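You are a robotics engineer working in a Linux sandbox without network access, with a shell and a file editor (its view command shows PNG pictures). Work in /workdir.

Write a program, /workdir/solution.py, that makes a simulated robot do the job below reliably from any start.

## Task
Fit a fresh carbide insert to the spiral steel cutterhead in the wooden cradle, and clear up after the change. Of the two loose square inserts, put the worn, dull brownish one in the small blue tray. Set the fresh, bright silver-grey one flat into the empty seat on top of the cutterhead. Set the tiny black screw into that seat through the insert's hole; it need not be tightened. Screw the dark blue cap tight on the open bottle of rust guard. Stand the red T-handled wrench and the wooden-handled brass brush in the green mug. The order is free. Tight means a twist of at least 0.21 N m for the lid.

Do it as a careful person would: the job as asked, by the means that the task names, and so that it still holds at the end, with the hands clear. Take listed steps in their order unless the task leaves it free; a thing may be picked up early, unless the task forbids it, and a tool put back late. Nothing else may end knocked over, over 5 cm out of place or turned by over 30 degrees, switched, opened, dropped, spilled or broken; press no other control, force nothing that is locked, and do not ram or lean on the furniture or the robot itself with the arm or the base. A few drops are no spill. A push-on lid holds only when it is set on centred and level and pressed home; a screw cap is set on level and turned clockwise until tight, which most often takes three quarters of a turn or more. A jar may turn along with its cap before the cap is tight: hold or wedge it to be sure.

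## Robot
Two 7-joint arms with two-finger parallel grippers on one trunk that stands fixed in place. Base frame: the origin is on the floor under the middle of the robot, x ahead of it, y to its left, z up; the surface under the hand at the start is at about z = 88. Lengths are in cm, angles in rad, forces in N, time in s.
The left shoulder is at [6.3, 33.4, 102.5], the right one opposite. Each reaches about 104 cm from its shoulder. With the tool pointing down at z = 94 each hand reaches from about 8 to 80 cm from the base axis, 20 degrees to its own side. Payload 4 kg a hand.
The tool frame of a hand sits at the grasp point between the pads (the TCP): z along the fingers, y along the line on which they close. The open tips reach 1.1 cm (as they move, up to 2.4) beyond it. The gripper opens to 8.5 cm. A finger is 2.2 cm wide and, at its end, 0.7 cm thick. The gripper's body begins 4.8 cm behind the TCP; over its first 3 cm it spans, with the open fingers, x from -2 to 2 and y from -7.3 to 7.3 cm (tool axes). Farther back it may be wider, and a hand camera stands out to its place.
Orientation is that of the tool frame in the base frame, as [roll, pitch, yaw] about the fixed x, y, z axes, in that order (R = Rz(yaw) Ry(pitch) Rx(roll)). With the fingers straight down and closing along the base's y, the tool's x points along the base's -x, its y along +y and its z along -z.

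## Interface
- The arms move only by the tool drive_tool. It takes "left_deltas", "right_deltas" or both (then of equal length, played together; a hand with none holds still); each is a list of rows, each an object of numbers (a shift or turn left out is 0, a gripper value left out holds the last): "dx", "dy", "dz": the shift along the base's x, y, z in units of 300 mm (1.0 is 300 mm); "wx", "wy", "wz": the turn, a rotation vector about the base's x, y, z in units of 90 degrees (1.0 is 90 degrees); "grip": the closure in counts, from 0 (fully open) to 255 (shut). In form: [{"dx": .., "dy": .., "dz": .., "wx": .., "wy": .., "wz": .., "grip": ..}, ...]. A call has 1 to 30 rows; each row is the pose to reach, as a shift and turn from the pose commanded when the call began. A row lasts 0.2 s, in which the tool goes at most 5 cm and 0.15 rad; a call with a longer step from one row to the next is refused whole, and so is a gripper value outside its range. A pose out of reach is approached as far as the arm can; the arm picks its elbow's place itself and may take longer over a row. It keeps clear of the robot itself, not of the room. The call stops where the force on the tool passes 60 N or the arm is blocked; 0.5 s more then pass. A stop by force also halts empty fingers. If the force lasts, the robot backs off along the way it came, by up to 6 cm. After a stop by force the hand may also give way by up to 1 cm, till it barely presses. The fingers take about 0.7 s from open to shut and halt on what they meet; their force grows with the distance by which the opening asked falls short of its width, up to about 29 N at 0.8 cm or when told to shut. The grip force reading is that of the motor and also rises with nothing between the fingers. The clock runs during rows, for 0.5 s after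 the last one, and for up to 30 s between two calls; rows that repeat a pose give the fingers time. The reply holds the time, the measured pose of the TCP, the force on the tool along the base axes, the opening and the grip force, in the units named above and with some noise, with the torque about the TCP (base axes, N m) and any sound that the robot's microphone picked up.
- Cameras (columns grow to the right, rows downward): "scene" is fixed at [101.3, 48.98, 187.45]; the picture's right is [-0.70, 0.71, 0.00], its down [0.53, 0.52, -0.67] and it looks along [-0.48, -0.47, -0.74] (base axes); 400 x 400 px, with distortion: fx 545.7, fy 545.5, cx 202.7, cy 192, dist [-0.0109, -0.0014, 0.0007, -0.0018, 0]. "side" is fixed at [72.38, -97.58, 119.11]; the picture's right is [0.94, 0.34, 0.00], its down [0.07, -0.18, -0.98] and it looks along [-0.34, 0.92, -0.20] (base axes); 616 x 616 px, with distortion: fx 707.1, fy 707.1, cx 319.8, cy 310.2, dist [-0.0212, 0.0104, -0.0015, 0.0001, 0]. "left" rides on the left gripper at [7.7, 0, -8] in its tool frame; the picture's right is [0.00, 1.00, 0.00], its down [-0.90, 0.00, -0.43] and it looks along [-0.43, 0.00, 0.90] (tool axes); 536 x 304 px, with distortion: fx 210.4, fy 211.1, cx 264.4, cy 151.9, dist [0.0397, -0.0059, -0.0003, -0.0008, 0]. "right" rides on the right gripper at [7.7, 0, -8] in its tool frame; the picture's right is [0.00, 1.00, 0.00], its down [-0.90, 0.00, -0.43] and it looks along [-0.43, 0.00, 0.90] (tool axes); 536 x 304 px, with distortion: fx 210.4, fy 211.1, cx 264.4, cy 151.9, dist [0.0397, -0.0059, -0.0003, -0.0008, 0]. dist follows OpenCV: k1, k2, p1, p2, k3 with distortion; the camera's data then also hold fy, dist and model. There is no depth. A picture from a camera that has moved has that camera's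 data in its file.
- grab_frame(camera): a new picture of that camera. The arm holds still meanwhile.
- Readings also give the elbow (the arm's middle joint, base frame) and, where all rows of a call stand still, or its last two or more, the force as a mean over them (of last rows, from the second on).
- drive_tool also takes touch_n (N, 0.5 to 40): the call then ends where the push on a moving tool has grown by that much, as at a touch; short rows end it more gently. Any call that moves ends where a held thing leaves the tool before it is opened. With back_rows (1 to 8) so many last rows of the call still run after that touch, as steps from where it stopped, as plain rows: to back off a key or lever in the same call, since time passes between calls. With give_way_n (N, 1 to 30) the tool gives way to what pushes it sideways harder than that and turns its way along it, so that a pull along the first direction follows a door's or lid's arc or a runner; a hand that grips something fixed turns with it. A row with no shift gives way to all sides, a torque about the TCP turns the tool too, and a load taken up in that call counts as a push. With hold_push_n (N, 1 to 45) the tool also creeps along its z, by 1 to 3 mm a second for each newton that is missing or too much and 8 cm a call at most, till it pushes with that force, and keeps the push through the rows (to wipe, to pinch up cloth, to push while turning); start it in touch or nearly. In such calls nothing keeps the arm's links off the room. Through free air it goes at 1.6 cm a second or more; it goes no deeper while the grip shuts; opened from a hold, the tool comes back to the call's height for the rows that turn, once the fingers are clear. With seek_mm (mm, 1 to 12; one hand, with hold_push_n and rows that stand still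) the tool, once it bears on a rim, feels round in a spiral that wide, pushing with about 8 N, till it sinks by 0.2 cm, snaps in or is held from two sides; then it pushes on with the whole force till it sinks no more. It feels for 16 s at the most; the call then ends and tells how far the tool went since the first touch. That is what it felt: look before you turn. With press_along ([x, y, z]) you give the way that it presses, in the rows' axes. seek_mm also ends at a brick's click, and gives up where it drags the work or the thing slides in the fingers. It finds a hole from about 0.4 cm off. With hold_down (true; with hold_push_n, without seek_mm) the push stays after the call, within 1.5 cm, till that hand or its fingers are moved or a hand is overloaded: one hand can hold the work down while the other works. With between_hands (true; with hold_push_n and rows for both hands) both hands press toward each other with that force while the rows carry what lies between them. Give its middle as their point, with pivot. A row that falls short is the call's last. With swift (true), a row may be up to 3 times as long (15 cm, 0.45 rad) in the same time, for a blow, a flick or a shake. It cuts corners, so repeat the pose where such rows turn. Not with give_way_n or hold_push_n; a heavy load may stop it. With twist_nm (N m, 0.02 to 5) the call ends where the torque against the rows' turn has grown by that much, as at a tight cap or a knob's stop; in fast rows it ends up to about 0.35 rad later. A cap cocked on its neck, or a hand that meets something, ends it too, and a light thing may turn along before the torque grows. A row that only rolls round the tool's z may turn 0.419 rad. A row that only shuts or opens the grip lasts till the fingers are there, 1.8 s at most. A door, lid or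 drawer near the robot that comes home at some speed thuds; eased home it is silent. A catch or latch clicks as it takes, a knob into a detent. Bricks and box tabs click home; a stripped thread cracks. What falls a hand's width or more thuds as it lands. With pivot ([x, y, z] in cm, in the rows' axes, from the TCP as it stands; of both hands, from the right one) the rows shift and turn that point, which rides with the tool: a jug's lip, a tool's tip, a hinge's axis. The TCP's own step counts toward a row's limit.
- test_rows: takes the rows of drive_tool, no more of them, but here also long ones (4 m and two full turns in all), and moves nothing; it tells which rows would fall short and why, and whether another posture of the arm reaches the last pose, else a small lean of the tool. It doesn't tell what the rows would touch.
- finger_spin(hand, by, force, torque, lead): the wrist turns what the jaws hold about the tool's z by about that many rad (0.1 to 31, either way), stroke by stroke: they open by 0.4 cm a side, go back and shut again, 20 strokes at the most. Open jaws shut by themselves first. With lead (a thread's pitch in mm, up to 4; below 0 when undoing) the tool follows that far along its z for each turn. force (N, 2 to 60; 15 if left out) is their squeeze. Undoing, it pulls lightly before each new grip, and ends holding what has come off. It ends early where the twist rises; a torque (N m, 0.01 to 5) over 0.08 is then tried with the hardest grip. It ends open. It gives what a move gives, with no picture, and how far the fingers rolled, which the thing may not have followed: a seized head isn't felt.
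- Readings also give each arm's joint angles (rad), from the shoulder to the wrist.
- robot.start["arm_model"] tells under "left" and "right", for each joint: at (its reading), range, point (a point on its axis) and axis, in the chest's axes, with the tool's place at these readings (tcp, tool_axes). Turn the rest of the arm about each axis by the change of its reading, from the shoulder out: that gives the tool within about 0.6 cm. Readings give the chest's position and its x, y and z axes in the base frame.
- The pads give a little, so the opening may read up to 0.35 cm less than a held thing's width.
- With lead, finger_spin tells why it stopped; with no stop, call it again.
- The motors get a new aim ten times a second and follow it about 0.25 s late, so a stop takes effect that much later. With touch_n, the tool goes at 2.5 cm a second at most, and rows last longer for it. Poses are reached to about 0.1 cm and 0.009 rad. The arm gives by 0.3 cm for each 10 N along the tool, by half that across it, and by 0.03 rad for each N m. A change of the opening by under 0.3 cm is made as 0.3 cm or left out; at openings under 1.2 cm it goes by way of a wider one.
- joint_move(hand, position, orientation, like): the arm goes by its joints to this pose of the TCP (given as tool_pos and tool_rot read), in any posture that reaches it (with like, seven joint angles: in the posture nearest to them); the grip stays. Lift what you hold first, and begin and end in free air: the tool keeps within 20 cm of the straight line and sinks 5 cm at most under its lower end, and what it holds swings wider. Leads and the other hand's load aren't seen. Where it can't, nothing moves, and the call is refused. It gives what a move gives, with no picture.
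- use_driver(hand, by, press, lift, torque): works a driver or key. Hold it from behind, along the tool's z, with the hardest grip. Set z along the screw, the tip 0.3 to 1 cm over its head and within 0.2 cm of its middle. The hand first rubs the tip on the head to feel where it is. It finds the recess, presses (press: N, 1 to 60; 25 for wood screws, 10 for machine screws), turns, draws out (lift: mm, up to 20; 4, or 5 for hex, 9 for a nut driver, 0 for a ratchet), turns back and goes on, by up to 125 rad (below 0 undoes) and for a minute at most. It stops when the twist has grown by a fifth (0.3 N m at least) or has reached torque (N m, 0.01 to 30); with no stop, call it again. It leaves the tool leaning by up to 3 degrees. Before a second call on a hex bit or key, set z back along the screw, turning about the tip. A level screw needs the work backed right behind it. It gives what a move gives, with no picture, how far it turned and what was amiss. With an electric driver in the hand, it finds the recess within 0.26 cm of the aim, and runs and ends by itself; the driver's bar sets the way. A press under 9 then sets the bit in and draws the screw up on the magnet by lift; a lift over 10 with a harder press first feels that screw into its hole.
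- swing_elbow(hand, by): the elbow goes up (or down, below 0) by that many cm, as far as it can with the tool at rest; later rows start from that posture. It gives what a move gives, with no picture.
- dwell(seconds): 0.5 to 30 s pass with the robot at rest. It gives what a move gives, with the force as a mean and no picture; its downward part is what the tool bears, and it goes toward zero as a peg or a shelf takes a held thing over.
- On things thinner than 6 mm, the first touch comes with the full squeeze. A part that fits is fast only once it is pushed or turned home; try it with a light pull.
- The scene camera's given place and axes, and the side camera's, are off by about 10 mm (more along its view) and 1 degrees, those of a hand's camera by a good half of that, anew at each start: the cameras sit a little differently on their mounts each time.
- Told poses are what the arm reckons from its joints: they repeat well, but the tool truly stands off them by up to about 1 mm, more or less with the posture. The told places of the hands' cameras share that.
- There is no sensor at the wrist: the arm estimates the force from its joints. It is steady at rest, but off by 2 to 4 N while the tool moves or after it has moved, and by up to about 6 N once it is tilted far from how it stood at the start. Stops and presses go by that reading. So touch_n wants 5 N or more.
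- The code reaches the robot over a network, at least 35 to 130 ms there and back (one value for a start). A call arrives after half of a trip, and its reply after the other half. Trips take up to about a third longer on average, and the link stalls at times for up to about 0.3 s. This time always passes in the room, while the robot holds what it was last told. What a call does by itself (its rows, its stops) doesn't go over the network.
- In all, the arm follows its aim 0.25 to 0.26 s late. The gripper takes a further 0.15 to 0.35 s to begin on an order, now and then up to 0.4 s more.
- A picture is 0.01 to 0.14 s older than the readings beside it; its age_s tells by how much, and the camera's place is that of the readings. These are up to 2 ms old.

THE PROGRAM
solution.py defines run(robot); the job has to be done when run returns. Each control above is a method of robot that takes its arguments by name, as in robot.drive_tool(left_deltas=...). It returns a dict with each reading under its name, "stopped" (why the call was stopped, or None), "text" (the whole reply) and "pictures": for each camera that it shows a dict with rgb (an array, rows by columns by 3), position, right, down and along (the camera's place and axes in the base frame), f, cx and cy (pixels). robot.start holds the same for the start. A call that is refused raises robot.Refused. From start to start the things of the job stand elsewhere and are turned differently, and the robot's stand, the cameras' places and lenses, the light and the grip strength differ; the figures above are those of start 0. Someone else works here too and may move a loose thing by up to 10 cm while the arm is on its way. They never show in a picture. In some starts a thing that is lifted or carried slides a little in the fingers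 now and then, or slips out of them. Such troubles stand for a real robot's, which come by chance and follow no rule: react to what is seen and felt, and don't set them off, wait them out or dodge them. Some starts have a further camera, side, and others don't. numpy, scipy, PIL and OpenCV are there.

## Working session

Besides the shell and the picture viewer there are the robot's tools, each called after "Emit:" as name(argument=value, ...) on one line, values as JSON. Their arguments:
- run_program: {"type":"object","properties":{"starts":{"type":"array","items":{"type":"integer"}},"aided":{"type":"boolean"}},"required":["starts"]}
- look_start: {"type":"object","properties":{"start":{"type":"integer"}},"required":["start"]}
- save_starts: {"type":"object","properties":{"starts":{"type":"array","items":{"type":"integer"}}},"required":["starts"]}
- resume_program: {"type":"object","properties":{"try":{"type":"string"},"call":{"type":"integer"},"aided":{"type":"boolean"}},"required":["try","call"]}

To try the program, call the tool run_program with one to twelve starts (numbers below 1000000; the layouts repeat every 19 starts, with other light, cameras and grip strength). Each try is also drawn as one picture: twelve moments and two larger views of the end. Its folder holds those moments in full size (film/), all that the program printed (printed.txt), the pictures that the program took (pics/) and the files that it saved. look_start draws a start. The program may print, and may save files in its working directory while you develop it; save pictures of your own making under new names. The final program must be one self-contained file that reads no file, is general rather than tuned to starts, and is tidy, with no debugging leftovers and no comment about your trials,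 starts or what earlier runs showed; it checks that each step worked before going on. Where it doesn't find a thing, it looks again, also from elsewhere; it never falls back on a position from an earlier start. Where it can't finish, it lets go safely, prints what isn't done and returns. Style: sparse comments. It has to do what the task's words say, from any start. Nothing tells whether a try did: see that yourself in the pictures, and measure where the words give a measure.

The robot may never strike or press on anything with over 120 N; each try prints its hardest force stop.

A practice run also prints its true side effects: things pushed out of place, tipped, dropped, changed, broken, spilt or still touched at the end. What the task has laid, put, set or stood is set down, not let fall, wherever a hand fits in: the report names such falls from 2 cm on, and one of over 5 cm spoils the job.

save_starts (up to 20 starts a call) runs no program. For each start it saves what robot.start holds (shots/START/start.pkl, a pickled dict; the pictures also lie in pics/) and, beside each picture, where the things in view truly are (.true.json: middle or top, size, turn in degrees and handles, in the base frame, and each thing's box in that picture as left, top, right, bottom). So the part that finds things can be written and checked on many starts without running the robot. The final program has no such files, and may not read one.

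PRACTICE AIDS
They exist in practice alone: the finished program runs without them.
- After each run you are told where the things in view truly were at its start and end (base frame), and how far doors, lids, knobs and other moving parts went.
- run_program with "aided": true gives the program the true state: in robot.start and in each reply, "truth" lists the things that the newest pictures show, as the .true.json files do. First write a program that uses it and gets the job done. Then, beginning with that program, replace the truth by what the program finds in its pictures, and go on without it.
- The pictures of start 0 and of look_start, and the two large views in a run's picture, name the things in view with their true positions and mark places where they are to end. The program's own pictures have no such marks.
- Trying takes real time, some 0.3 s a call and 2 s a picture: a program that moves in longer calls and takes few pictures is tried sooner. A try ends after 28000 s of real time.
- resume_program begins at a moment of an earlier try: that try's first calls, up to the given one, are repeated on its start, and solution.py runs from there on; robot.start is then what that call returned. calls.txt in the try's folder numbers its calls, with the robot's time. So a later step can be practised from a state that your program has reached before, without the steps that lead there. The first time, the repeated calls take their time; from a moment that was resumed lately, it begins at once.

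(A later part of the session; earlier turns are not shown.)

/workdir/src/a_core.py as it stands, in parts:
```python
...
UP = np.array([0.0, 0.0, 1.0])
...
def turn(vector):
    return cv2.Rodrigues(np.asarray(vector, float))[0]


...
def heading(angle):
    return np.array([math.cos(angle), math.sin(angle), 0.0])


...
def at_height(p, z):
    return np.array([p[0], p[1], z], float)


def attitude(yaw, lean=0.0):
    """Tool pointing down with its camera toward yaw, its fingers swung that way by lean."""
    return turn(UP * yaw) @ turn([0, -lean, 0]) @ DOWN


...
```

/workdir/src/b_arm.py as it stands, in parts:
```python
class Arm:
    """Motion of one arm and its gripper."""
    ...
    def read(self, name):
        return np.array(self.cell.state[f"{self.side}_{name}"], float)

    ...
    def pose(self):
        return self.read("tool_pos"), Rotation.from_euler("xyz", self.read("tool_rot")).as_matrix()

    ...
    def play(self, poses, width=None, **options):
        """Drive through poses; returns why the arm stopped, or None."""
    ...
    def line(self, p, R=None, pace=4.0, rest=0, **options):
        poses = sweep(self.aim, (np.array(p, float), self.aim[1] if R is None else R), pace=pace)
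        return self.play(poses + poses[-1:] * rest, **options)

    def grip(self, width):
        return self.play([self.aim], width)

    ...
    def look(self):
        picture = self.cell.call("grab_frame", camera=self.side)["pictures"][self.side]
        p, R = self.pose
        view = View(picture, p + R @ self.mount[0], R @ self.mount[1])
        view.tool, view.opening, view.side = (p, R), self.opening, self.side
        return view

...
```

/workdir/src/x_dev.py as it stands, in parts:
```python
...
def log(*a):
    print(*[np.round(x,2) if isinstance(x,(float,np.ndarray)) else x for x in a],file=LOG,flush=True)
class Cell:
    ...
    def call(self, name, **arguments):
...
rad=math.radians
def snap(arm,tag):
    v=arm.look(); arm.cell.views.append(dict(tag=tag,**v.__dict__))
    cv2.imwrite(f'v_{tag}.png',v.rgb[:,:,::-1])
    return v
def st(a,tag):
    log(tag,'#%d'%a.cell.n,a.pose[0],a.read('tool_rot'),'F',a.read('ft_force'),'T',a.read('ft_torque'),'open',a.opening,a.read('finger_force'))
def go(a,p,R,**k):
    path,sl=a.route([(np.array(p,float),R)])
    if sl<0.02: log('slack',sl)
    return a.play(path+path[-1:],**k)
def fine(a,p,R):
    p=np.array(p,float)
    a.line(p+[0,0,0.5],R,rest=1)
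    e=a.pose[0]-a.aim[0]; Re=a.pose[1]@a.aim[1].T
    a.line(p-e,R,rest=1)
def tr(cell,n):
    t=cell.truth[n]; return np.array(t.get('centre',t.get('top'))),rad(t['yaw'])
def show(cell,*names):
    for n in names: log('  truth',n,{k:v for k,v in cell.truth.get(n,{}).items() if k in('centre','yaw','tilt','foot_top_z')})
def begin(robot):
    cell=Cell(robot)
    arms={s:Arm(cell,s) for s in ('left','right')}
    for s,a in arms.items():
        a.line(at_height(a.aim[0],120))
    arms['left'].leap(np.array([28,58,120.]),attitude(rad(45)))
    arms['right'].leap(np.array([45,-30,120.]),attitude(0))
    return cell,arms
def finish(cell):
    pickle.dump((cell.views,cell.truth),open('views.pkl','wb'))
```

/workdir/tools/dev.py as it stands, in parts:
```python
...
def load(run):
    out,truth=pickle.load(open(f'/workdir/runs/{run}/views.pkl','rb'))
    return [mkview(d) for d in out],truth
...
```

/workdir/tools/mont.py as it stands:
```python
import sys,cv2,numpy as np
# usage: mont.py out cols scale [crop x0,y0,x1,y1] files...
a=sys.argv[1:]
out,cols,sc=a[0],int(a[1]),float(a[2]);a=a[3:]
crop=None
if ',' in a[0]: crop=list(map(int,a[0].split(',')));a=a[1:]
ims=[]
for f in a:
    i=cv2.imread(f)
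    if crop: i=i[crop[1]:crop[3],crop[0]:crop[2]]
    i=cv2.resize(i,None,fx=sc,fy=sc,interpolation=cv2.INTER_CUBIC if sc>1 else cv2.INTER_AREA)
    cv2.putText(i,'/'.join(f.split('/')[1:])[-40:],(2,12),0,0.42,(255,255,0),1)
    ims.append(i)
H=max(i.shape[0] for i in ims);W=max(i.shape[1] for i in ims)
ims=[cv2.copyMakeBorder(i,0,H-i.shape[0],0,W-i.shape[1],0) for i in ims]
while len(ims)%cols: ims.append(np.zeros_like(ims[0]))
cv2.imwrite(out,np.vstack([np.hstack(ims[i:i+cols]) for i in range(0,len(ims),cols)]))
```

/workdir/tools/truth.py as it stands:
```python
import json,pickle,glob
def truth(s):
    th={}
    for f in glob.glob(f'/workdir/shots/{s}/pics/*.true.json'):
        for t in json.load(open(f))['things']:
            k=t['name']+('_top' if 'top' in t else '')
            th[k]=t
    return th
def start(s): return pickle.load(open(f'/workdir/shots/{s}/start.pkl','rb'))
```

```bash
cd /workdir && grep -v "force on the tool changed" runs/011_start0/log.txt | cut -c1-400; cd runs/011_start0; python3 ../../tools/mont.py ../../view/a.png 5 3 205,120,325,240 ./v_s*.png ./v_w[4-8].png 
```

```text
grip #11 [ 44.7  -38.13  90.36] [3.14 0.   0.1 ] F [ 0.4 -0.8  4.6] T [-0.1   0.16  0.11] open 1.47 9.1
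lift #12 [ 44.64 -38.11  92.67] [-3.14  0.    0.1 ] F [ 2.5 -1.2 -3.9] T [0.11 0.33 0.13] open 1.47 8.7
  truth carbide insert {'centre': [44.2, -38.1, 90.4], 'yaw': 96.0, 'tilt': 0, 'foot_top_z': [90.3, 90.5]}
over #17 [53.35  6.95 98.6 ] [ 3.14 -0.   -0.31] F [-0.1 -1.7 -1.8] T [ 0.06 -0.17  0.25] open 1.47 9.0
  truth carbide insert {'centre': [52.9, 7.1, 96.4], 'yaw': 72.0, 'tilt': 0, 'foot_top_z': [96.2, 96.5]}
touch along #19 [53.3   6.85 97.84] [ 3.14 -0.   -0.31] F [ 0.9 -0.3 -1.6] T [-0.16  0.1   0.25] open 1.47 8.7
  truth carbide insert {'centre': [52.8, 7.0, 95.6], 'yaw': 72.0, 'tilt': 0, 'foot_top_z': [95.5, 95.7]}
open #21 [53.33  6.92 97.86] [ 3.14 -0.01 -0.31] F [-0.2 -0.2 -1.7] T [-0.3   0.05  0.25] open 1.99 0.1
  truth carbide insert {'centre': [52.9, 7.0, 95.5], 'yaw': 73.0, 'tilt': 9, 'foot_top_z': [95.2, 95.7]}
  truth carbide insert {'centre': [52.8, 7.2, 95.5], 'yaw': 80.0, 'tilt': 8, 'foot_top_z': [95.2, 95.7]}
screw above #33 [ 46.1  -19.04  90.76] [-3.14  0.   -0.  ] F [ 0.8 -1.9 -2.1] T [0.33 0.07 0.29] open 1.91 0.1
grip #35 [ 46.09 -19.04  90.76] [-3.14  0.   -0.  ] F [ 0.7 -1.9 -2. ] T [0.34 0.05 0.29] open 0.97 19.3
  truth insert screw {'centre': [46.1, -19.0, 88.4], 'yaw': 156.0, 'tilt': 1, 'foot_top_z': [88.0, 88.8]}
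lift #37 [ 46.07 -19.07  93.03] [-3.14 -0.   -0.  ] F [ 1.   0.  -0.6] T [-0.06  0.14 -0.15] open 0.97 19.9
  truth insert screw {'centre': [46.1, -19.0, 90.6], 'yaw': 156.0, 'tilt': 1, 'foot_top_z': [90.2, 91.0]}
over #42 [52.9   7.07 99.03] [-3.14 -0.   -0.31] F [ 0.5 -1.5 -2.4] T [0.   0.01 0.23] open 0.97 19.9
  truth insert screw {'centre': [52.9, 7.1, 96.7], 'yaw': 139.0, 'tilt': 1, 'foot_top_z': [96.3, 97.1]}
  truth carbide insert {'centre': [52.9, 7.2, 95.5], 'yaw': 80.0, 'tilt': 8, 'foot_top_z': [95.2, 95.7]}
touch #44 [52.91  7.   98.01] [-3.14  0.   -0.31] F [-0.3 -0.5  0. ] T [ 0.   -0.04  0.17] open 0.97 16.1
  truth insert screw {'centre': [53.0, 7.0, 95.7], 'yaw': 136.0, 'tilt': 0, 'foot_top_z': [95.3, 96.1]}
  truth carbide insert {'centre': [52.9, 7.1, 95.5], 'yaw': 80.0, 'tilt': 8, 'foot_top_z': [95.2, 95.7]}
open #46 [52.92  7.03 98.06] [-3.14 -0.   -0.31] F [ 0.  -0.1 -0.6] T [ 0.02 -0.05  0.16] open 1.55 0.1
  truth insert screw {'centre': [53.0, 7.0, 95.6], 'yaw': 137.0, 'tilt': 0, 'foot_top_z': [95.2, 96.0]}
  truth carbide insert {'centre': [52.9, 7.1, 95.5], 'yaw': 80.0, 'tilt': 8, 'foot_top_z': [95.2, 95.7]}
  truth insert screw {'centre': [53.0, 7.0, 95.6], 'yaw': 137.0, 'tilt': 0, 'foot_top_z': [95.2, 96.0]}
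  truth carbide insert {'centre': [52.9, 7.1, 95.5], 'yaw': 80.0, 'tilt': 8, 'foot_top_z': [95.2, 95.7]}
cap grip #60 [ 29.98 -25.    90.56] [ 3.14  0.   -0.  ] F [-0.1 -1.6 -1.4] T [0.06 0.02 0.32] open 2.96 26.5
  truth lid {'centre': [29.9, -25.0, 110.3], 'yaw': -90.0, 'tilt': 0, 'foot_top_z': [109.5, 111.1]}
  truth lid {'centre': [35.7, -49.0, 105.8], 'yaw': 10.0, 'tilt': 0, 'foot_top_z': [105.0, 106.6]}
  truth rust guard bottle {'centre': [35.7, -49.0, 96.1], 'yaw': 50.0, 'tilt': 0, 'foot_top_z': [88.0, 104.3]}
[ 0.22  0.07  0.78  1.71 -0.05  1.39  2.31]
cap touch #68 [ 35.68 -48.95 105.91] [-3.14 -0.    1.75] F [ 0.   0.5 -0.5] T [-0.16  0.04  0.21] open 2.96 25.9
  truth lid {'centre': [35.7, -49.0, 104.2], 'yaw': 10.0, 'tilt': 0, 'foot_top_z': [103.3, 105.0]}
  truth rust guard bottle {'centre': [35.7, -49.0, 96.2], 'yaw': 50.0, 'tilt': 0, 'foot_top_z': [88.0, 104.3]}
press #70 [ 35.77 -49.02 105.87] [ 3.14 -0.    1.74] F [-1.4  0.7 23.3] T [-0.01  0.29  0.3 ] open 2.96 26.3
spin #71 [ 35.86 -49.08 105.8 ] [3.14 0.   0.94] F [-0.8  2.4 25.3] T [-0.18  0.18  0.17] open 2.96 26.4
  truth lid {'centre': [35.9, -49.1, 104.1], 'yaw': -36.0, 'tilt': 0, 'foot_top_z': [103.3, 104.9]}
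  truth rust guard bottle {'centre': [35.8, -49.0, 96.1], 'yaw': 50.0, 'tilt': 1, 'foot_top_z': [87.9, 104.3]}
spin #73 [ 35.89 -49.1  105.74] [ 3.14 -0.01  0.14] F [-0.3  0.2 23. ] T [-0.01  0.15  0.15] open 2.96 26.2
  truth lid {'centre': [35.9, -49.1, 104.0], 'yaw': -82.0, 'tilt': 0, 'foot_top_z': [103.2, 104.8]}
  truth rust guard bottle {'centre': [35.9, -49.1, 96.1], 'yaw': 49.0, 'tilt': 1, 'foot_top_z': [88.0, 104.3]}
spin #75 [ 35.94 -49.11 105.69] [ 3.14 -0.01 -0.66] F [ 0.1  1.4 23.8] T [-0.22  0.13  0.06] open 2.96 26.7
  truth lid {'centre': [36.0, -49.1, 104.0], 'yaw': -128.0, 'tilt': 1, 'foot_top_z': [103.2, 104.8]}
  truth rust guard bottle {'centre': [35.9, -49.1, 96.1], 'yaw': 48.0, 'tilt': 0, 'foot_top_z': [88.0, 104.3]}
spin #77 [ 35.91 -49.14 105.61] [-3.14 -0.01 -1.45] F [-1.9  0.4 25.6] T [-0.17  0.08  0.17] open 2.96 27.2
  truth lid {'centre': [35.9, -49.2, 103.9], 'yaw': -173.0, 'tilt': 1, 'foot_top_z': [103.1, 104.7]}
  truth rust guard bottle {'centre': [35.9, -49.1, 96.1], 'yaw': 47.0, 'tilt': 0, 'foot_top_z': [87.9, 104.3]}
spin #79 [ 35.89 -49.14 105.57] [-3.14  0.   -2.26] F [-1.8 -0.5 24.8] T [0.01 0.03 0.1 ] open 2.96 26.2
  truth lid {'centre': [35.9, -49.1, 103.9], 'yaw': 141.0, 'tilt': 0, 'foot_top_z': [103.1, 104.7]}
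  truth rust guard bottle {'centre': [35.9, -49.1, 96.1], 'yaw': 47.0, 'tilt': 0, 'foot_top_z': [88.0, 104.3]}
spin #81 [ 35.93 -49.16 105.53] [-3.13  0.01 -3.05] F [ 0.7 -1.1 23.9] T [0.15 0.06 0.21] open 2.96 26.2
  truth lid {'centre': [36.0, -49.2, 103.8], 'yaw': 95.0, 'tilt': 0, 'foot_top_z': [103.0, 104.6]}
  truth rust guard bottle {'centre': [36.0, -49.2, 96.1], 'yaw': 28.0, 'tilt': 0, 'foot_top_z': [88.0, 104.3]}
```

View /workdir/view/a.png

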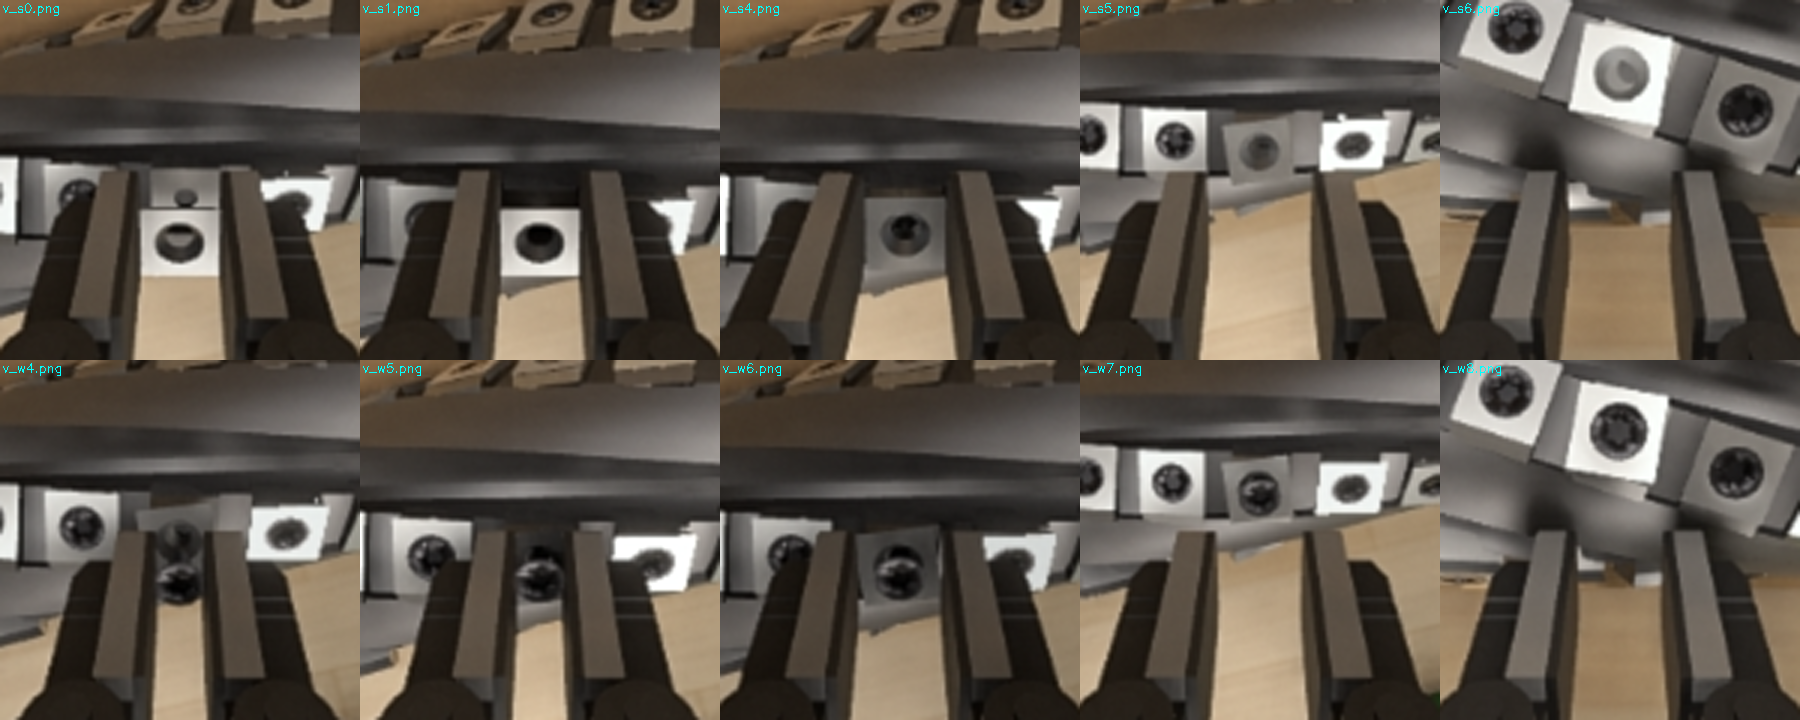

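```bash
cd /workdir && tail -5 runs/011_start0/calls.txt | cut -c1-200; cat > src/y_phys5.py <<'EOF'
def run(robot):
    cell=Cell(robot)
    s=pickle.load(open('/workdir/shots/0/start.pkl','rb')) if 'arm_model' not in robot.start else None
    log(list(robot.start.keys()))
    if 'right_tool_pos' not in cell.state: cell.call('dwell',seconds=0.5)
    if s:
        for k in ('arm_model','pictures'): cell.state[k]=s[k]
    a=Arm(cell,'right')
    for push in (25,35,44):
      for tw in (0.15,0.25,0.35,0.45):
        p,R=a.aim
        a.grip(4.0)
        a.line(at_height(p,105.7),attitude(0))
        a.grip(0)
        a.play([a.aim]*6,hold_push_n=push); st(a,'press')
        p,R=a.aim
        r=a.play([(p,turn(-UP*0.04*(k+1))@R) for k in range(15)],hold_push_n=push,twist_nm=tw); st(a,f'spin {push} {tw} {r}'); a.look(); show(cell,'lid','rust guard bottle')
        a.line(a.pose[0]+[0,0,0.2])
EOF
cat src/a_core.py src/b_arm.py src/x_dev.py src/y_phys5.py > solution.py
```

```text
78 107.2 s grab_frame
79 109.4 s drive_tool
80 109.5 s grab_frame
81 112.5 s drive_tool
82 112.7 s grab_frame
```

Emit:
resume_program(try="011_start0", call=81, aided=true)

```text
start 0: the program crashed; ended at 113 s after 0 calls; force stops 0; side effects: rust spray/cap is still touched; picture: runs/012_start0/film.png
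truly, at the start (base frame, cm): worn carbide insert middle [44.7, -28.6, 88.1], turned 27.0 degrees; insert tray middle [50.5, -13.4, 88.8], turned -170.0 degrees; carbide insert middle [44.2, -38.1, 88.1], turned 96.0 degrees; top insert seat top [52.9, 7.0, 95.2], turned -108.0 degrees; insert screw middle [46.1, -19.1, 88.4], turned 156.0 degrees; rust guard bottle middle [35.7, -49.0, 96.1], turned 50.0 degrees; star wrench middle [65.6, -16.4, 88.9], turned -129.0 degrees; mug top [33.8, 3.9, 88.7], turned 60.0 degrees; brass brush middle [61.1, 6.9, 88.9], turned -87.0 degrees; helical cutterhead middle [52.9, 8.0, 92.3], turned -90.0 degrees; mug middle [34.7, 5.5, 92.7], turned 60.0 degrees; lid middle [30.0, -25.0, 88.8], turned -90.0 degrees; cutterhead cradle middle [52.9, 7.0, 90.3], turned -90.0 degrees; polishing block middle [53.4, -26.0, 89.6], turned -5.0 degrees; walnut panel middle [55.9, -39.0, 88.9], turned -90.0 degrees; bench dog middle [68.4, 11.9, 89.1], turned -10.0 degrees
truly, at the end (base frame, cm): worn carbide insert middle [44.7, -28.6, 88.1], turned 27.0 degrees; insert tray middle [50.6, -13.4, 88.8], turned -169.0 degrees; carbide insert middle [52.9, 7.1, 95.5], turned 80.0 degrees; top insert seat top [53.0, 7.0, 95.2], turned -108.0 degrees; insert screw middle [53.0, 7.0, 95.6], turned 137.0 degrees; rust guard bottle middle [36.0, -49.2, 96.1], turned 28.0 degrees; star wrench middle [65.6, -16.4, 88.9], turned -129.0 degrees; mug top [33.8, 3.9, 88.7], turned 60.0 degrees; brass brush middle [61.1, 6.9, 88.9], turned -87.0 degrees; lid middle [36.0, -49.2, 103.8], turned 95.0 degrees; beech blank middle [32.4, -63.0, 90.0], turned -85.0 degrees; wax tin lid middle [45.4, -65.0, 91.6], turned -90.0 degrees; sanding block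 middle [53.4, -55.0, 89.5], turned -5.0 degrees; wax tin middle [45.4, -65.0, 89.9], turned -90.0 degrees; walnut panel middle [55.9, -39.0, 88.9], turned -90.0 degrees; beeswax puck middle [56.4, -67.0, 89.1], turned -90.0 degrees
truly, parts that move: walnut peg slides from 0 (shut) to 20 (open) mm: 0 at the start, 0 to 0 on the way, 0 at the end
Traceback (most recent call last):
  File "solution.py", line 305, in run
    a=Arm(cell,'right')
  File "solution.py", line 177, in __init__
    start = View(cell.state["pictures"][side])
                 ~~~~~~~~~~~~~~~~~~~~~~^^^^^^
KeyError: 'right'
```

```bash
cd /workdir && cat runs/012_start0/log.txt; cat >> src/x_dev.py <<'EOF'
def resumed(robot):
    cell=Cell(robot)
    now={s:None for s in ('left','right')}
    cell.state['pictures']={s:cell.call('grab_frame',camera=s)['pictures'][s] for s in now}
    if 'right_tool_pos' not in cell.state:
        pics=cell.state['pictures']; cell.call('dwell',seconds=0.5); cell.state['pictures']=pics
    return cell,{s:Arm(cell,s) for s in now}
EOF
python3 - <<'EOF'
s=open('/workdir/src/y_phys5.py').read()
i=s.index("    for push")
open('/workdir/src/y_phys5.py','w').write("def run(robot):\n    cell,arms=resumed(robot); a=arms['right']\n"+s[i:])
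EOF
cat src/a_core.py src/b_arm.py src/x_dev.py src/y_phys5.py > solution.py
```

```text
['stopped', 'text', 'time_s', 'left_tool_pos', 'left_tool_rot', 'left_ft_force', 'left_ft_torque', 'left_opening', 'left_finger_force', 'left_joint angles', 'left_elbow', 'right_tool_pos', 'right_tool_rot', 'right_ft_force', 'right_ft_torque', 'right_opening', 'right_finger_force', 'right_joint angles', 'right_elbow', "right joints allow a turn about the tool's z of", 'chest position', 'chest axes', 'truth', 'pictures', 'arm_model']
```

Emit:
resume_program(try="011_start0", call=81, aided=true)

```text
start 0: the program ran to its end; ended at 234 s after 86 calls; force stops 0; side effects: rust spray was pushed out of place; rust spray is still touched; picture: runs/013_start0/film.png
truly, at the start (base frame, cm): worn carbide insert middle [44.7, -28.6, 88.1], turned 27.0 degrees; insert tray middle [50.5, -13.4, 88.8], turned -170.0 degrees; carbide insert middle [44.2, -38.1, 88.1], turned 96.0 degrees; top insert seat top [52.9, 7.0, 95.2], turned -108.0 degrees; insert screw middle [46.1, -19.1, 88.4], turned 156.0 degrees; rust guard bottle middle [35.7, -49.0, 96.1], turned 50.0 degrees; star wrench middle [65.6, -16.4, 88.9], turned -129.0 degrees; mug top [33.8, 3.9, 88.7], turned 60.0 degrees; brass brush middle [61.1, 6.9, 88.9], turned -87.0 degrees; helical cutterhead middle [52.9, 8.0, 92.3], turned -90.0 degrees; mug middle [34.7, 5.5, 92.7], turned 60.0 degrees; lid middle [30.0, -25.0, 88.8], turned -90.0 degrees; cutterhead cradle middle [52.9, 7.0, 90.3], turned -90.0 degrees; polishing block middle [53.4, -26.0, 89.6], turned -5.0 degrees; walnut panel middle [55.9, -39.0, 88.9], turned -90.0 degrees; bench dog middle [68.4, 11.9, 89.1], turned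 -10.0 degrees
truly, at the end (base frame, cm): worn carbide insert middle [44.7, -28.6, 88.1], turned 27.0 degrees; insert tray middle [50.6, -13.4, 88.8], turned -169.0 degrees; carbide insert middle [52.9, 7.1, 95.5], turned 80.0 degrees; top insert seat top [53.0, 7.0, 95.2], turned -108.0 degrees; rust guard bottle middle [40.0, -51.4, 96.1], turned -141.0 degrees; star wrench middle [65.6, -16.4, 88.9], turned -129.0 degrees; mug top [33.8, 3.9, 88.7], turned 60.0 degrees; brass brush middle [61.1, 6.9, 88.9], turned -87.0 degrees; lid middle [40.0, -51.4, 103.8], turned -76.0 degrees; beech blank middle [32.4, -63.0, 90.0], turned -85.0 degrees; wax tin lid middle [45.4, -65.0, 91.6], turned -90.0 degrees; sanding block middle [53.4, -55.0, 89.5], turned -5.0 degrees; wax tin middle [45.4, -65.0, 89.9], turned -90.0 degrees; walnut panel middle [55.9, -39.0, 88.9], turned -90.0 degrees; beeswax puck middle [56.4, -67.0, 89.1], turned -90.0 degrees; polishing block middle [53.4, -26.0, 89.6], turned -5.0 degrees
```

```bash
cd /workdir && cat runs/013_start0/log.txt | cut -c1-260 | grep -v "^press"
```

```text
   # 7 drive_tool 124.5 ['stopped in row 3 (right hand): the torque grew by the amount asked; the commanded pose is now the measured one']
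spin 25 0.15 stopped in row 3 (right hand): the torque grew by the amount asked; the commanded pose is now the measured one #7 [ 35.91 -49.16 104.48] [ 3.14 -0.02 -0.07] F [ 2.  -0.3  1.3] T [0.1  0.31 0.16] open 2.92 29.6
  truth lid {'centre': [36.3, -49.2, 103.9], 'yaw': 92.0, 'tilt': 0, 'foot_top_z': [103.1, 104.7]}
  truth rust guard bottle {'centre': [36.3, -49.2, 96.1], 'yaw': 25.0, 'tilt': 0, 'foot_top_z': [88.0, 104.3]}
   # 14 drive_tool 133.0 ['stopped in row 4 (right hand): the torque grew by the amount asked; the commanded pose is now the measured one']
spin 25 0.25 stopped in row 4 (right hand): the torque grew by the amount asked; the commanded pose is now the measured one #14 [ 36.14 -49.25 105.64] [-3.14 -0.02 -0.13] F [0.4 0.9 1.6] T [-0.16  0.08  0.21] open 2.96 28.4
  truth lid {'centre': [36.5, -49.3, 103.9], 'yaw': 84.0, 'tilt': 0, 'foot_top_z': [103.1, 104.7]}
  truth rust guard bottle {'centre': [36.5, -49.3, 96.2], 'yaw': 17.0, 'tilt': 0, 'foot_top_z': [88.0, 104.3]}
spin 25 0.35 None #21 [ 36.41 -49.42 105.59] [-3.14 -0.02 -0.59] F [ 0.7 -1.  26.5] T [-0.1  -0.19  0.32] open 2.92 29.2
  truth lid {'centre': [36.8, -49.7, 103.8], 'yaw': 50.0, 'tilt': 0, 'foot_top_z': [103.0, 104.7]}
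  truth rust guard bottle {'centre': [36.8, -49.6, 96.1], 'yaw': -17.0, 'tilt': 0, 'foot_top_z': [88.0, 104.3]}
spin 25 0.45 None #28 [ 36.55 -49.59 104.26] [-3.14 -0.02 -0.59] F [ 1.6 -1.3 26.1] T [-0.13  0.29  0.23] open 2.88 28.7
  truth lid {'centre': [37.0, -49.9, 103.8], 'yaw': 16.0, 'tilt': 0, 'foot_top_z': [103.0, 104.7]}
  truth rust guard bottle {'centre': [37.1, -49.9, 96.1], 'yaw': -51.0, 'tilt': 0, 'foot_top_z': [88.0, 104.3]}
   # 35 drive_tool 163.6 ['stopped in row 2 (right hand): the torque grew by the amount asked; the commanded pose is now the measured one']
spin 35 0.15 stopped in row 2 (right hand): the torque grew by the amount asked; the commanded pose is now the measured one #35 [ 36.74 -49.87 104.41] [ 3.14 -0.02 -0.02] F [-0.7  1.2  0.5] T [-0.13  0.02  0.06] open 2.92 29.0
  truth lid {'centre': [37.4, -49.9, 103.9], 'yaw': 16.0, 'tilt': 1, 'foot_top_z': [103.1, 104.7]}
  truth rust guard bottle {'centre': [37.3, -49.9, 96.2], 'yaw': -50.0, 'tilt': 1, 'foot_top_z': [88.0, 104.4]}
   # 42 drive_tool 171.7 ['stopped in row 6 (right hand): the torque grew by the amount asked; the commanded pose is now the measured one']
spin 35 0.25 stopped in row 6 (right hand): the torque grew by the amount asked; the commanded pose is now the measured one #42 [ 37.08 -49.95 105.52] [ 3.14 -0.02 -0.14] F [ 0.3  1.9 -0.2] T [-0.2   0.1   0.19] open 2.96 28.9
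  truth lid {'centre': [37.5, -50.0, 103.9], 'yaw': 9.0, 'tilt': 1, 'foot_top_z': [103.1, 104.7]}
  truth rust guard bottle {'centre': [37.5, -50.0, 96.2], 'yaw': -56.0, 'tilt': 1, 'foot_top_z': [88.0, 104.4]}
   # 49 drive_tool 180.5 ['stopped in row 5 (right hand): the torque grew by the amount asked; the commanded pose is now the measured one']
spin 35 0.35 stopped in row 5 (right hand): the torque grew by the amount asked; the commanded pose is now the measured one #49 [ 37.46 -50.06 105.32] [-3.14 -0.03 -0.17] F [0.  0.4 0. ] T [-0.08 -0.06  0.12] open 2.96 29.1
  truth lid {'centre': [37.9, -50.1, 103.9], 'yaw': 1.0, 'tilt': 1, 'foot_top_z': [103.1, 104.7]}
  truth rust guard bottle {'centre': [37.9, -50.0, 96.2], 'yaw': -65.0, 'tilt': 1, 'foot_top_z': [88.0, 104.4]}
spin 35 0.45 None #56 [ 37.83 -50.25 105.44] [-3.13 -0.03 -0.59] F [ 2.1  1.4 33.8] T [-0.21 -0.29  0.3 ] open 2.92 28.8
  truth lid {'centre': [38.3, -50.5, 103.8], 'yaw': -33.0, 'tilt': 1, 'foot_top_z': [103.0, 104.7]}
  truth rust guard bottle {'centre': [38.3, -50.5, 96.1], 'yaw': -98.0, 'tilt': 1, 'foot_top_z': [87.9, 104.3]}
   # 63 drive_tool 200.7 ['stopped in row 2 (right hand): the torque grew by the amount asked; the commanded pose is now the measured one']
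spin 44 0.15 stopped in row 2 (right hand): the torque grew by the amount asked; the commanded pose is now the measured one #63 [ 38.19 -50.48 104.  ] [ 3.14 -0.04 -0.01] F [-0.1  0.8  6.4] T [-0.27  0.1   0.1 ] open 3.09 28.6
  truth lid {'centre': [39.0, -50.5, 103.9], 'yaw': -39.0, 'tilt': 0, 'foot_top_z': [103.1, 104.7]}
  truth rust guard bottle {'centre': [39.0, -50.5, 96.1], 'yaw': -104.0, 'tilt': 0, 'foot_top_z': [88.0, 104.3]}
   # 70 drive_tool 208.6 ['stopped in row 4 (right hand): the torque grew by the amount asked; the commanded pose is now the measured one']
spin 44 0.25 stopped in row 4 (right hand): the torque grew by the amount asked; the commanded pose is now the measured one #70 [ 38.4  -50.57 104.3 ] [-3.14 -0.03 -0.11] F [1.1 0.5 1.5] T [0.15 0.12 0.22] open 2.92 28.7
  truth lid {'centre': [39.3, -50.7, 103.9], 'yaw': -42.0, 'tilt': 1, 'foot_top_z': [103.1, 104.7]}
  truth rust guard bottle {'centre': [39.2, -50.6, 96.2], 'yaw': -107.0, 'tilt': 0, 'foot_top_z': [88.0, 104.3]}
spin 44 0.35 short #77 [ 38.91 -50.78 104.13] [-3.13 -0.04 -0.59] F [ 2.2  2.2 42.7] T [-0.3  -0.32  0.41] open 2.96 28.5
  truth lid {'centre': [39.6, -51.2, 103.8], 'yaw': -72.0, 'tilt': 1, 'foot_top_z': [103.0, 104.7]}
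  truth rust guard bottle {'centre': [39.7, -51.2, 96.1], 'yaw': -136.0, 'tilt': 1, 'foot_top_z': [87.9, 104.3]}
spin 44 0.45 None #84 [ 38.81 -50.72 102.51] [-3.14  0.   -0.6 ] F [ 3.4  2.9 43.3] T [-0.27 -0.2   0.31] open 4.2 29.0
  truth lid {'centre': [39.8, -51.4, 103.8], 'yaw': -76.0, 'tilt': 1, 'foot_top_z': [103.0, 104.7]}
  truth rust guard bottle {'centre': [39.9, -51.4, 96.1], 'yaw': -140.0, 'tilt': 1, 'foot_top_z': [87.9, 104.3]}
```

```bash
cd /workdir && python3 -c "
import sys; sys.path.insert(0,'tools')
from truth import *
import numpy as np, json, glob
allt={}
for s in range(19):
    t=truth(s); c=np.array(t['cutterhead cradle']['centre']) if 'cutterhead cradle' in t else np.array(t['top insert seat_top']['top'])
    for f in glob.glob(f'/workdir/shots/{s}/pics/*.true.json'):
        for x in json.load(open(f))['things']:
            if 'centre' in x:
                allt.setdefault(x['name'],set()).add((tuple(np.round(np.array(x['centre'])-c,0)[:2].tolist()),tuple(x['size']),x['foot_top_z'][1]))
for k,v in allt.items():
    if len(v)<5: print(k,v)
"; cat runs/013_start0/log.txt | head -0; python3 - <<'EOF'
import pickle
s=pickle.load(open('/workdir/shots/0/start.pkl','rb'))
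print(s['text'][:1500])
print(s['arm_model']['left'])
EOF
```

```text
brass brush {((8.0, -0.0), (20.0, 1.8, 2.6), 89.8)}
helical cutterhead {((0.0, 1.0), (25.0, 6.6, 6.5), 95.6)}
lid {((-23.0, -32.0), (3.0, 3.0, 1.6), 89.6)}
cutterhead cradle {((0.0, 0.0), (28.0, 8.4, 4.6), 92.6)}
polishing block {((0.0, -33.0), (7.0, 5.0, 3.2), 91.2)}
walnut panel {((3.0, -46.0), (14.0, 12.0, 1.8), 89.8)}
bench dog {((16.0, 5.0), (2.5, 2.5, 6.4), 90.6), ((16.0, -11.0), (2.5, 2.5, 6.4), 90.6)}
waterstone {((-0.0, 29.0), (22.0, 8.0, 3.6), 91.6)}
sanding block {((0.0, -62.0), (11.0, 6.2, 3.0), 91.0)}
beech blank {((-20.0, -70.0), (12.0, 6.0, 4.0), 92.0)}
time_s: 0.0
left_tool_pos: [45.91, 2.56, 115.38]
left_tool_rot: [-3.14, -0.002, -3.14]
left_ft_force: [0.0, 0.0, 0.0]
left_ft_torque: [0.0, 0.0, 0.0]
left_opening: 8.53
left_finger_force: 0.0
left_joint angles: [0.579, 0.487, -0.14, 0.876, 0.065, 1.782, 2.449]
left_elbow: [22.69, 22.71, 139.7]
right_tool_pos: [35.52, -29.15, 115.35]
right_tool_rot: [-3.14, 0.0, 3.142]
right_ft_force: [0.0, 0.0, 0.0]
right_ft_torque: [0.0, 0.0, 0.0]
right_opening: 8.53
right_finger_force: 0.0
right_joint angles: [1.833, -0.401, 1.168, 1.576, 0.372, 1.721, 2.503]
right_elbow: [11.02, -48.1, 141.39]
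chest position: [0.0, -0.01, 102.48]
chest axes: [[1.0, -0.0002, 0.0], [0.0002, 1.0, 0.0], [0.0, 0.0, 1.0]]
{'at': [0.58032, 0.4866, -0.13945, 0.87668, 0.06388, 1.78128, 2.44835], 'range': [[-3.05433, 3.05433], [-2.19911, 2.19911], [-3.05433, 3.05433], [0.03491, 2.53073], [-3.05433, 3.05433], [-2.04204, 2.04204], [-3.05433, 3.05433]], 'point': [[6.0, 33.0, -12.84], [6.29, 33.45, 0.0], [14.87, 28.59, 18.6], [22.69, 22.71, 37.23], [38.0, 9.25, 41.64], [45.97, 2.65, 43.86], [45.94, 2.6, 27.11]], 'axis': [[0.0, 0.0, -1.0], [0.5483, 0.8363, 0.0], [0.3911, -0.2564, 0.8839], [0.6457, 0.7608, -0.065], [0.7542, -0.6223, 0.2095], [0.6369, 0.771, -0.0027], [-0.0013, -0.0024, -1.0]], 'slides': [False, False, False, False, False, False, False], 'tcp': [45.92, 2.56, 12.91], 'tool_axes': [[-1.0, -0.0028, 0.0013], [-0.0028, 1.0, -0.0024], [-0.0013, -0.0024, -1.0]]}
```

View /workdir/start0/pics/000_side.png

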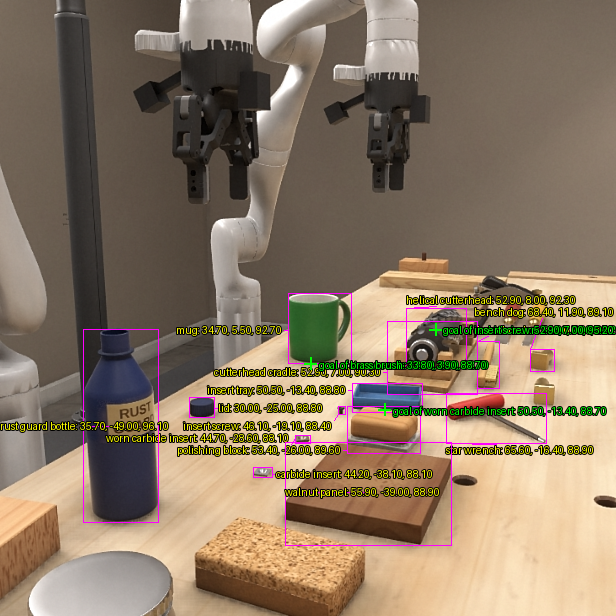

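```bash
cd /workdir && cat > src/y_phys6.py <<'EOF'
def run(robot):
    cell,arms=begin(robot); a=arms['right']
    s,sy=tr(cell,'top insert seat_top'); s[0]+=0.04
    p,y=tr(cell,'insert screw')
    go(a,at_height(p,106),attitude(0))
    a.grip(1.7)
    go(a,at_height(p,96),attitude(0))
    fine(a,at_height(p,90.95),attitude(0)); st(a,'screw above')
    a.grip(0.7); st(a,'grip'); snap(a,'w2'); show(cell,'insert screw')
    def probe(q,z0,z1,R,tag):
        a.line(at_height(q,z0+0.4),R,rest=1)
        e=a.pose[0]-a.aim[0]
        a.line(at_height(q-e,z0),R)
        a.line(at_height(a.aim[0],z1),pace=0.08,touch_n=5)
        P=a.pose[0]; d=P-s
        log(tag,'across %.2f along %.2f z %.2f'%(d@heading(rad(-18)),d@heading(rad(72)),P[2]),a.opening,a.read('finger_force'),a.read('ft_force'))
        a.line(at_height(a.aim[0],z0+0.2))
    probe(p,91.3,90.5,attitude(0),'bench')
    a.line(at_height(a.aim[0],104))
    R=attitude(rad(72))
    go(a,at_height(s,104),R)
    for u,v in [(0,0),(0.1,0),(0.2,0),(0.3,0),(0.5,0),(0.7,0),(0.9,0),(-0.1,0),(-0.2,0),(-0.3,0),(-0.45,0),(-0.55,0),(-0.65,0),(-0.75,0),(-0.95,0),(0,0.1),(0,0.2),(0,0.3),(0,-0.1),(0,-0.2),(0,-0.3),(0,0)]:
        probe(s+u*heading(rad(-18))+v*heading(rad(72)),98.7,97.4,R,'seat')
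    snap(a,'w3'); show(cell,'insert screw','top insert seat_top')
    for u,v in [(0.55,2.1),(-0.55,2.1),(0.55,-2.1),(-0.55,-2.1)]:
        probe(s+u*heading(rad(-18))+v*heading(rad(72)),99.0,97.4,R,'neigh')
    snap(a,'w4'); show(cell,'insert screw','top insert seat_top')
    finish(cell)
EOF
cat src/a_core.py src/b_arm.py src/x_dev.py src/y_phys6.py > solution.py
```

```text
(no output)
```

Emit:
run_program(starts=[0], aided=true)

```text
start 0: the program ran to its end; ended at 213 s after 123 calls; force stops 0; side effects: insert screw tipped; picture: runs/014_start0/film.png
truly, at the start (base frame, cm): worn carbide insert middle [44.7, -28.6, 88.1], turned 27.0 degrees; insert tray middle [50.5, -13.4, 88.8], turned -170.0 degrees; carbide insert middle [44.2, -38.1, 88.1], turned 96.0 degrees; top insert seat top [52.9, 7.0, 95.2], turned -108.0 degrees; insert screw middle [46.1, -19.1, 88.4], turned 156.0 degrees; rust guard bottle middle [35.7, -49.0, 96.1], turned 50.0 degrees; star wrench middle [65.6, -16.4, 88.9], turned -129.0 degrees; mug top [33.8, 3.9, 88.7], turned 60.0 degrees; brass brush middle [61.1, 6.9, 88.9], turned -87.0 degrees; helical cutterhead middle [52.9, 8.0, 92.3], turned -90.0 degrees; mug middle [34.7, 5.5, 92.7], turned 60.0 degrees; lid middle [30.0, -25.0, 88.8], turned -90.0 degrees; cutterhead cradle middle [52.9, 7.0, 90.3], turned -90.0 degrees; polishing block middle [53.4, -26.0, 89.6], turned -5.0 degrees; walnut panel middle [55.9, -39.0, 88.9], turned -90.0 degrees; bench dog middle [68.4, 11.9, 89.1], turned -10.0 degrees
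truly, at the end (base frame, cm): worn carbide insert middle [44.7, -28.6, 88.1], turned 27.0 degrees; insert tray middle [50.4, -13.4, 88.8], turned -168.0 degrees; carbide insert middle [44.2, -38.1, 88.1], turned 96.0 degrees; top insert seat top [53.0, 7.0, 95.2], turned -108.0 degrees; insert screw middle [54.5, 7.1, 94.6], turned -82.0 degrees; rust guard bottle middle [35.7, -49.0, 96.1], turned 50.0 degrees; star wrench middle [65.6, -16.4, 88.9], turned -129.0 degrees; mug top [33.8, 3.9, 88.7], turned 60.0 degrees; brass brush middle [61.1, 6.9, 88.9], turned -87.0 degrees; helical cutterhead middle [53.0, 8.0, 92.3], turned -90.0 degrees; cutterhead cradle middle [53.0, 7.0, 90.3], turned -90.0 degrees; mug middle [34.7, 5.5, 92.7], turned 60.0 degrees; bench dog middle [68.4, 11.9, 89.1], turned -10.0 degrees; bench dog middle [69.2, -4.1, 89.1], turned 5.0 degrees; waterstone middle [52.4, 36.0, 89.8], turned -90.0 degrees; polishing block middle [53.4, -26.0, 89.6], turned -5.0 degrees
truly, parts that move: walnut peg slides from 0 (shut) to 20 (open) mm: 0 at the start, 0 to 0 on the way, 0 at the end
```

```bash
cd /workdir && grep -v "force on the tool changed" runs/014_start0/log.txt | cut -c1-200
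```

```text
screw above #9 [ 46.18 -19.06  91.31] [-3.14 -0.   -0.  ] F [-0.2  0.1  6.9] T [ 0.07 -0.16  0.21] open 1.72 0.1
grip #10 [ 46.17 -19.12  91.1 ] [ 3.14 -0.   -0.  ] F [-0.2 -1.3  2.2] T [ 0.08 -0.01  0.23] open 0.63 0.3
  truth insert screw {'centre': [46.1, -19.1, 88.4], 'yaw': 157.0, 'tilt': 1, 'foot_top_z': [88.0, 88.8]}
bench across 1.55 along -26.88 z 90.98 0.71 0.9 [-1.2 -0.9 -2.1]
seat across -0.02 along 0.05 z 97.75 0.76 2.6 [0.3 0.1 3.5]
seat across 0.06 along -0.02 z 97.78 0.8 3.7 [ 1.1 -0.9 -0.6]
seat across 0.23 along 0.03 z 97.74 0.8 2.6 [ 0.3 -2.1  3.4]
seat across 0.32 along -0.02 z 97.75 0.8 3.0 [0.9 0.5 0.7]
seat across 0.50 along 0.06 z 97.67 0.8 3.4 [-0.6 -0.4  0.2]
seat across 0.67 along 0.07 z 97.66 0.8 4.7 [-1.1 -1.3  2.1]
seat across 0.91 along 0.08 z 97.70 0.8 14.8 [0.8 0.5 2.5]
   # 45 drive_tool 84.3 ['stopped in row 1 (right hand): the held thing left the tool; the commanded pose is now the measured one']
seat across -0.12 along 0.01 z 97.76 0.61 0.0 [ 0.5 -1.7  3.6]
seat across -0.18 along -0.00 z 97.76 0.61 0.0 [ 0.3 -0.8  0.2]
seat across -0.35 along -0.08 z 97.74 0.61 0.1 [ 0.4 -0.5  0. ]
seat across -0.46 along -0.02 z 97.70 0.61 0.2 [ 0.9 -1.   0.2]
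seat across -0.56 along 0.02 z 97.68 0.61 0.4 [-0.8  0.4  2.5]
seat across -0.63 along 0.05 z 97.69 0.61 0.0 [-1.  -0.7  3.6]
seat across -0.75 along 0.06 z 97.63 0.61 0.1 [ 1.  -1.1  1.3]
seat across -0.96 along -0.06 z 97.59 0.61 0.7 [-0.1 -2.   2.4]
seat across 0.05 along 0.15 z 97.78 0.61 0.1 [ 0.  -0.9  3.7]
seat across 0.08 along 0.15 z 97.81 0.61 0.0 [-0.7 -1.6  0.5]
seat across 0.02 along 0.34 z 97.92 0.61 0.0 [ 1.8 -1.2  0. ]
seat across 0.01 along -0.14 z 97.79 0.61 0.0 [ 0.  -1.   1.7]
seat across 0.03 along -0.17 z 97.80 0.61 0.1 [-0.6 -0.8 -0.7]
seat across 0.06 along -0.37 z 97.92 0.61 0.1 [ 0.5  0.  -0.8]
seat across -0.04 along -0.02 z 97.77 0.61 0.0 [ 0.4 -0.3  3.6]
  truth insert screw {'centre': [54.5, 7.1, 94.6], 'yaw': -82.0, 'tilt': 43, 'foot_top_z': [93.9, 95.3]}
  truth top insert seat_top {'yaw': -108.0}
neigh across 0.56 along 2.10 z 97.88 0.61 0.0 [1.3 0.2 0. ]
neigh across -0.57 along 2.15 z 97.82 0.61 0.2 [ 0.9 -1.2 -0.1]
neigh across 0.50 along -2.07 z 97.82 0.61 0.1 [-0.3 -0.1 -0.7]
neigh across -0.53 along -2.05 z 97.85 0.61 0.1 [0.  0.9 1.4]
  truth insert screw {'centre': [54.5, 7.1, 94.6], 'yaw': -82.0, 'tilt': 43, 'foot_top_z': [93.9, 95.3]}
  truth top insert seat_top {'yaw': -108.0}
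```

```bash
cd /workdir && python3 - <<'EOF'
s=open('/workdir/src/y_phys6.py').read()
s=s.replace("go(a,at_height(p,96),attitude(0))","go(a,at_height(p,96),attitude(rad(60)))").replace("90.95),attitude(0))","90.85),attitude(rad(60)))").replace("90.5,attitude(0),'bench'","90.4,attitude(rad(60)),'bench'")
s=s.replace("[(0,0),(0.1,0),(0.2,0),(0.3,0),(0.5,0),(0.7,0),(0.9,0),(-0.1,0),(-0.2,0),(-0.3,0),(-0.45,0),(-0.55,0),(-0.65,0),(-0.75,0),(-0.95,0),(0,0.1),(0,0.2),(0,0.3),(0,-0.1),(0,-0.2),(0,-0.3),(0,0)]","[(0,0),(0.5,0),(0.1,0),(0.2,0),(-0.1,0),(-0.2,0),(-0.45,0),(0,0.1),(0,0.2),(0,-0.1),(0,-0.2),(0,0),(-0.55,0),(-0.65,0),(-0.75,0),(-0.95,0)]")
s=s.replace("a.line(at_height(a.aim[0],z0+0.2))","a.line(at_height(a.aim[0],z0+0.2)); a.look(); show(cell,'insert screw')")
open('/workdir/src/y_phys6.py','w').write(s)
EOF
cat src/a_core.py src/b_arm.py src/x_dev.py src/y_phys6.py > solution.py
```

```text
(no output)
```

Emit:
run_program(starts=[0], aided=true)

```text
start 0: the program ran to its end; ended at 170 s after 120 calls; force stops 0; side effects: insert screw tipped; picture: runs/015_start0/film.png
truly, at the start (base frame, cm): worn carbide insert middle [44.7, -28.6, 88.1], turned 27.0 degrees; insert tray middle [50.5, -13.4, 88.8], turned -170.0 degrees; carbide insert middle [44.2, -38.1, 88.1], turned 96.0 degrees; top insert seat top [52.9, 7.0, 95.2], turned -108.0 degrees; insert screw middle [46.1, -19.1, 88.4], turned 156.0 degrees; rust guard bottle middle [35.7, -49.0, 96.1], turned 50.0 degrees; star wrench middle [65.6, -16.4, 88.9], turned -129.0 degrees; mug top [33.8, 3.9, 88.7], turned 60.0 degrees; brass brush middle [61.1, 6.9, 88.9], turned -87.0 degrees; helical cutterhead middle [52.9, 8.0, 92.3], turned -90.0 degrees; mug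 middle [34.7, 5.5, 92.7], turned 60.0 degrees; lid middle [30.0, -25.0, 88.8], turned -90.0 degrees; cutterhead cradle middle [52.9, 7.0, 90.3], turned -90.0 degrees; polishing block middle [53.4, -26.0, 89.6], turned -5.0 degrees; walnut panel middle [55.9, -39.0, 88.9], turned -90.0 degrees; bench dog middle [68.4, 11.9, 89.1], turned -10.0 degrees
truly, at the end (base frame, cm): worn carbide insert middle [44.7, -28.6, 88.1], turned 27.0 degrees; insert tray middle [50.5, -13.4, 88.8], turned -170.0 degrees; carbide insert middle [44.2, -38.1, 88.1], turned 96.0 degrees; top insert seat top [53.0, 7.0, 95.2], turned -108.0 degrees; insert screw middle [45.3, 4.2, 88.3], turned -63.0 degrees; rust guard bottle middle [35.7, -49.0, 96.1], turned 50.0 degrees; star wrench middle [65.6, -16.4, 88.9], turned -129.0 degrees; mug top [33.8, 3.9, 88.7], turned 60.0 degrees; brass brush middle [61.1, 6.9, 88.9], turned -87.0 degrees; helical cutterhead middle [53.0, 8.0, 92.3], turned -90.0 degrees; cutterhead cradle middle [52.9, 7.0, 90.3], turned -90.0 degrees; mug middle [34.7, 5.5, 92.7], turned 60.0 degrees; bench dog middle [68.4, 11.9, 89.1], turned -10.0 degrees; bench dog middle [69.2, -4.1, 89.1], turned 5.0 degrees; waterstone middle [52.4, 36.0, 89.8], turned -90.0 degrees; polishing block middle [53.4, -26.0, 89.6], turned -5.0 degrees
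truly, parts that move: walnut peg slides from 0 (shut) to 20 (open) mm: 0 at the start, 0 to 0 on the way, 0 at the end
```

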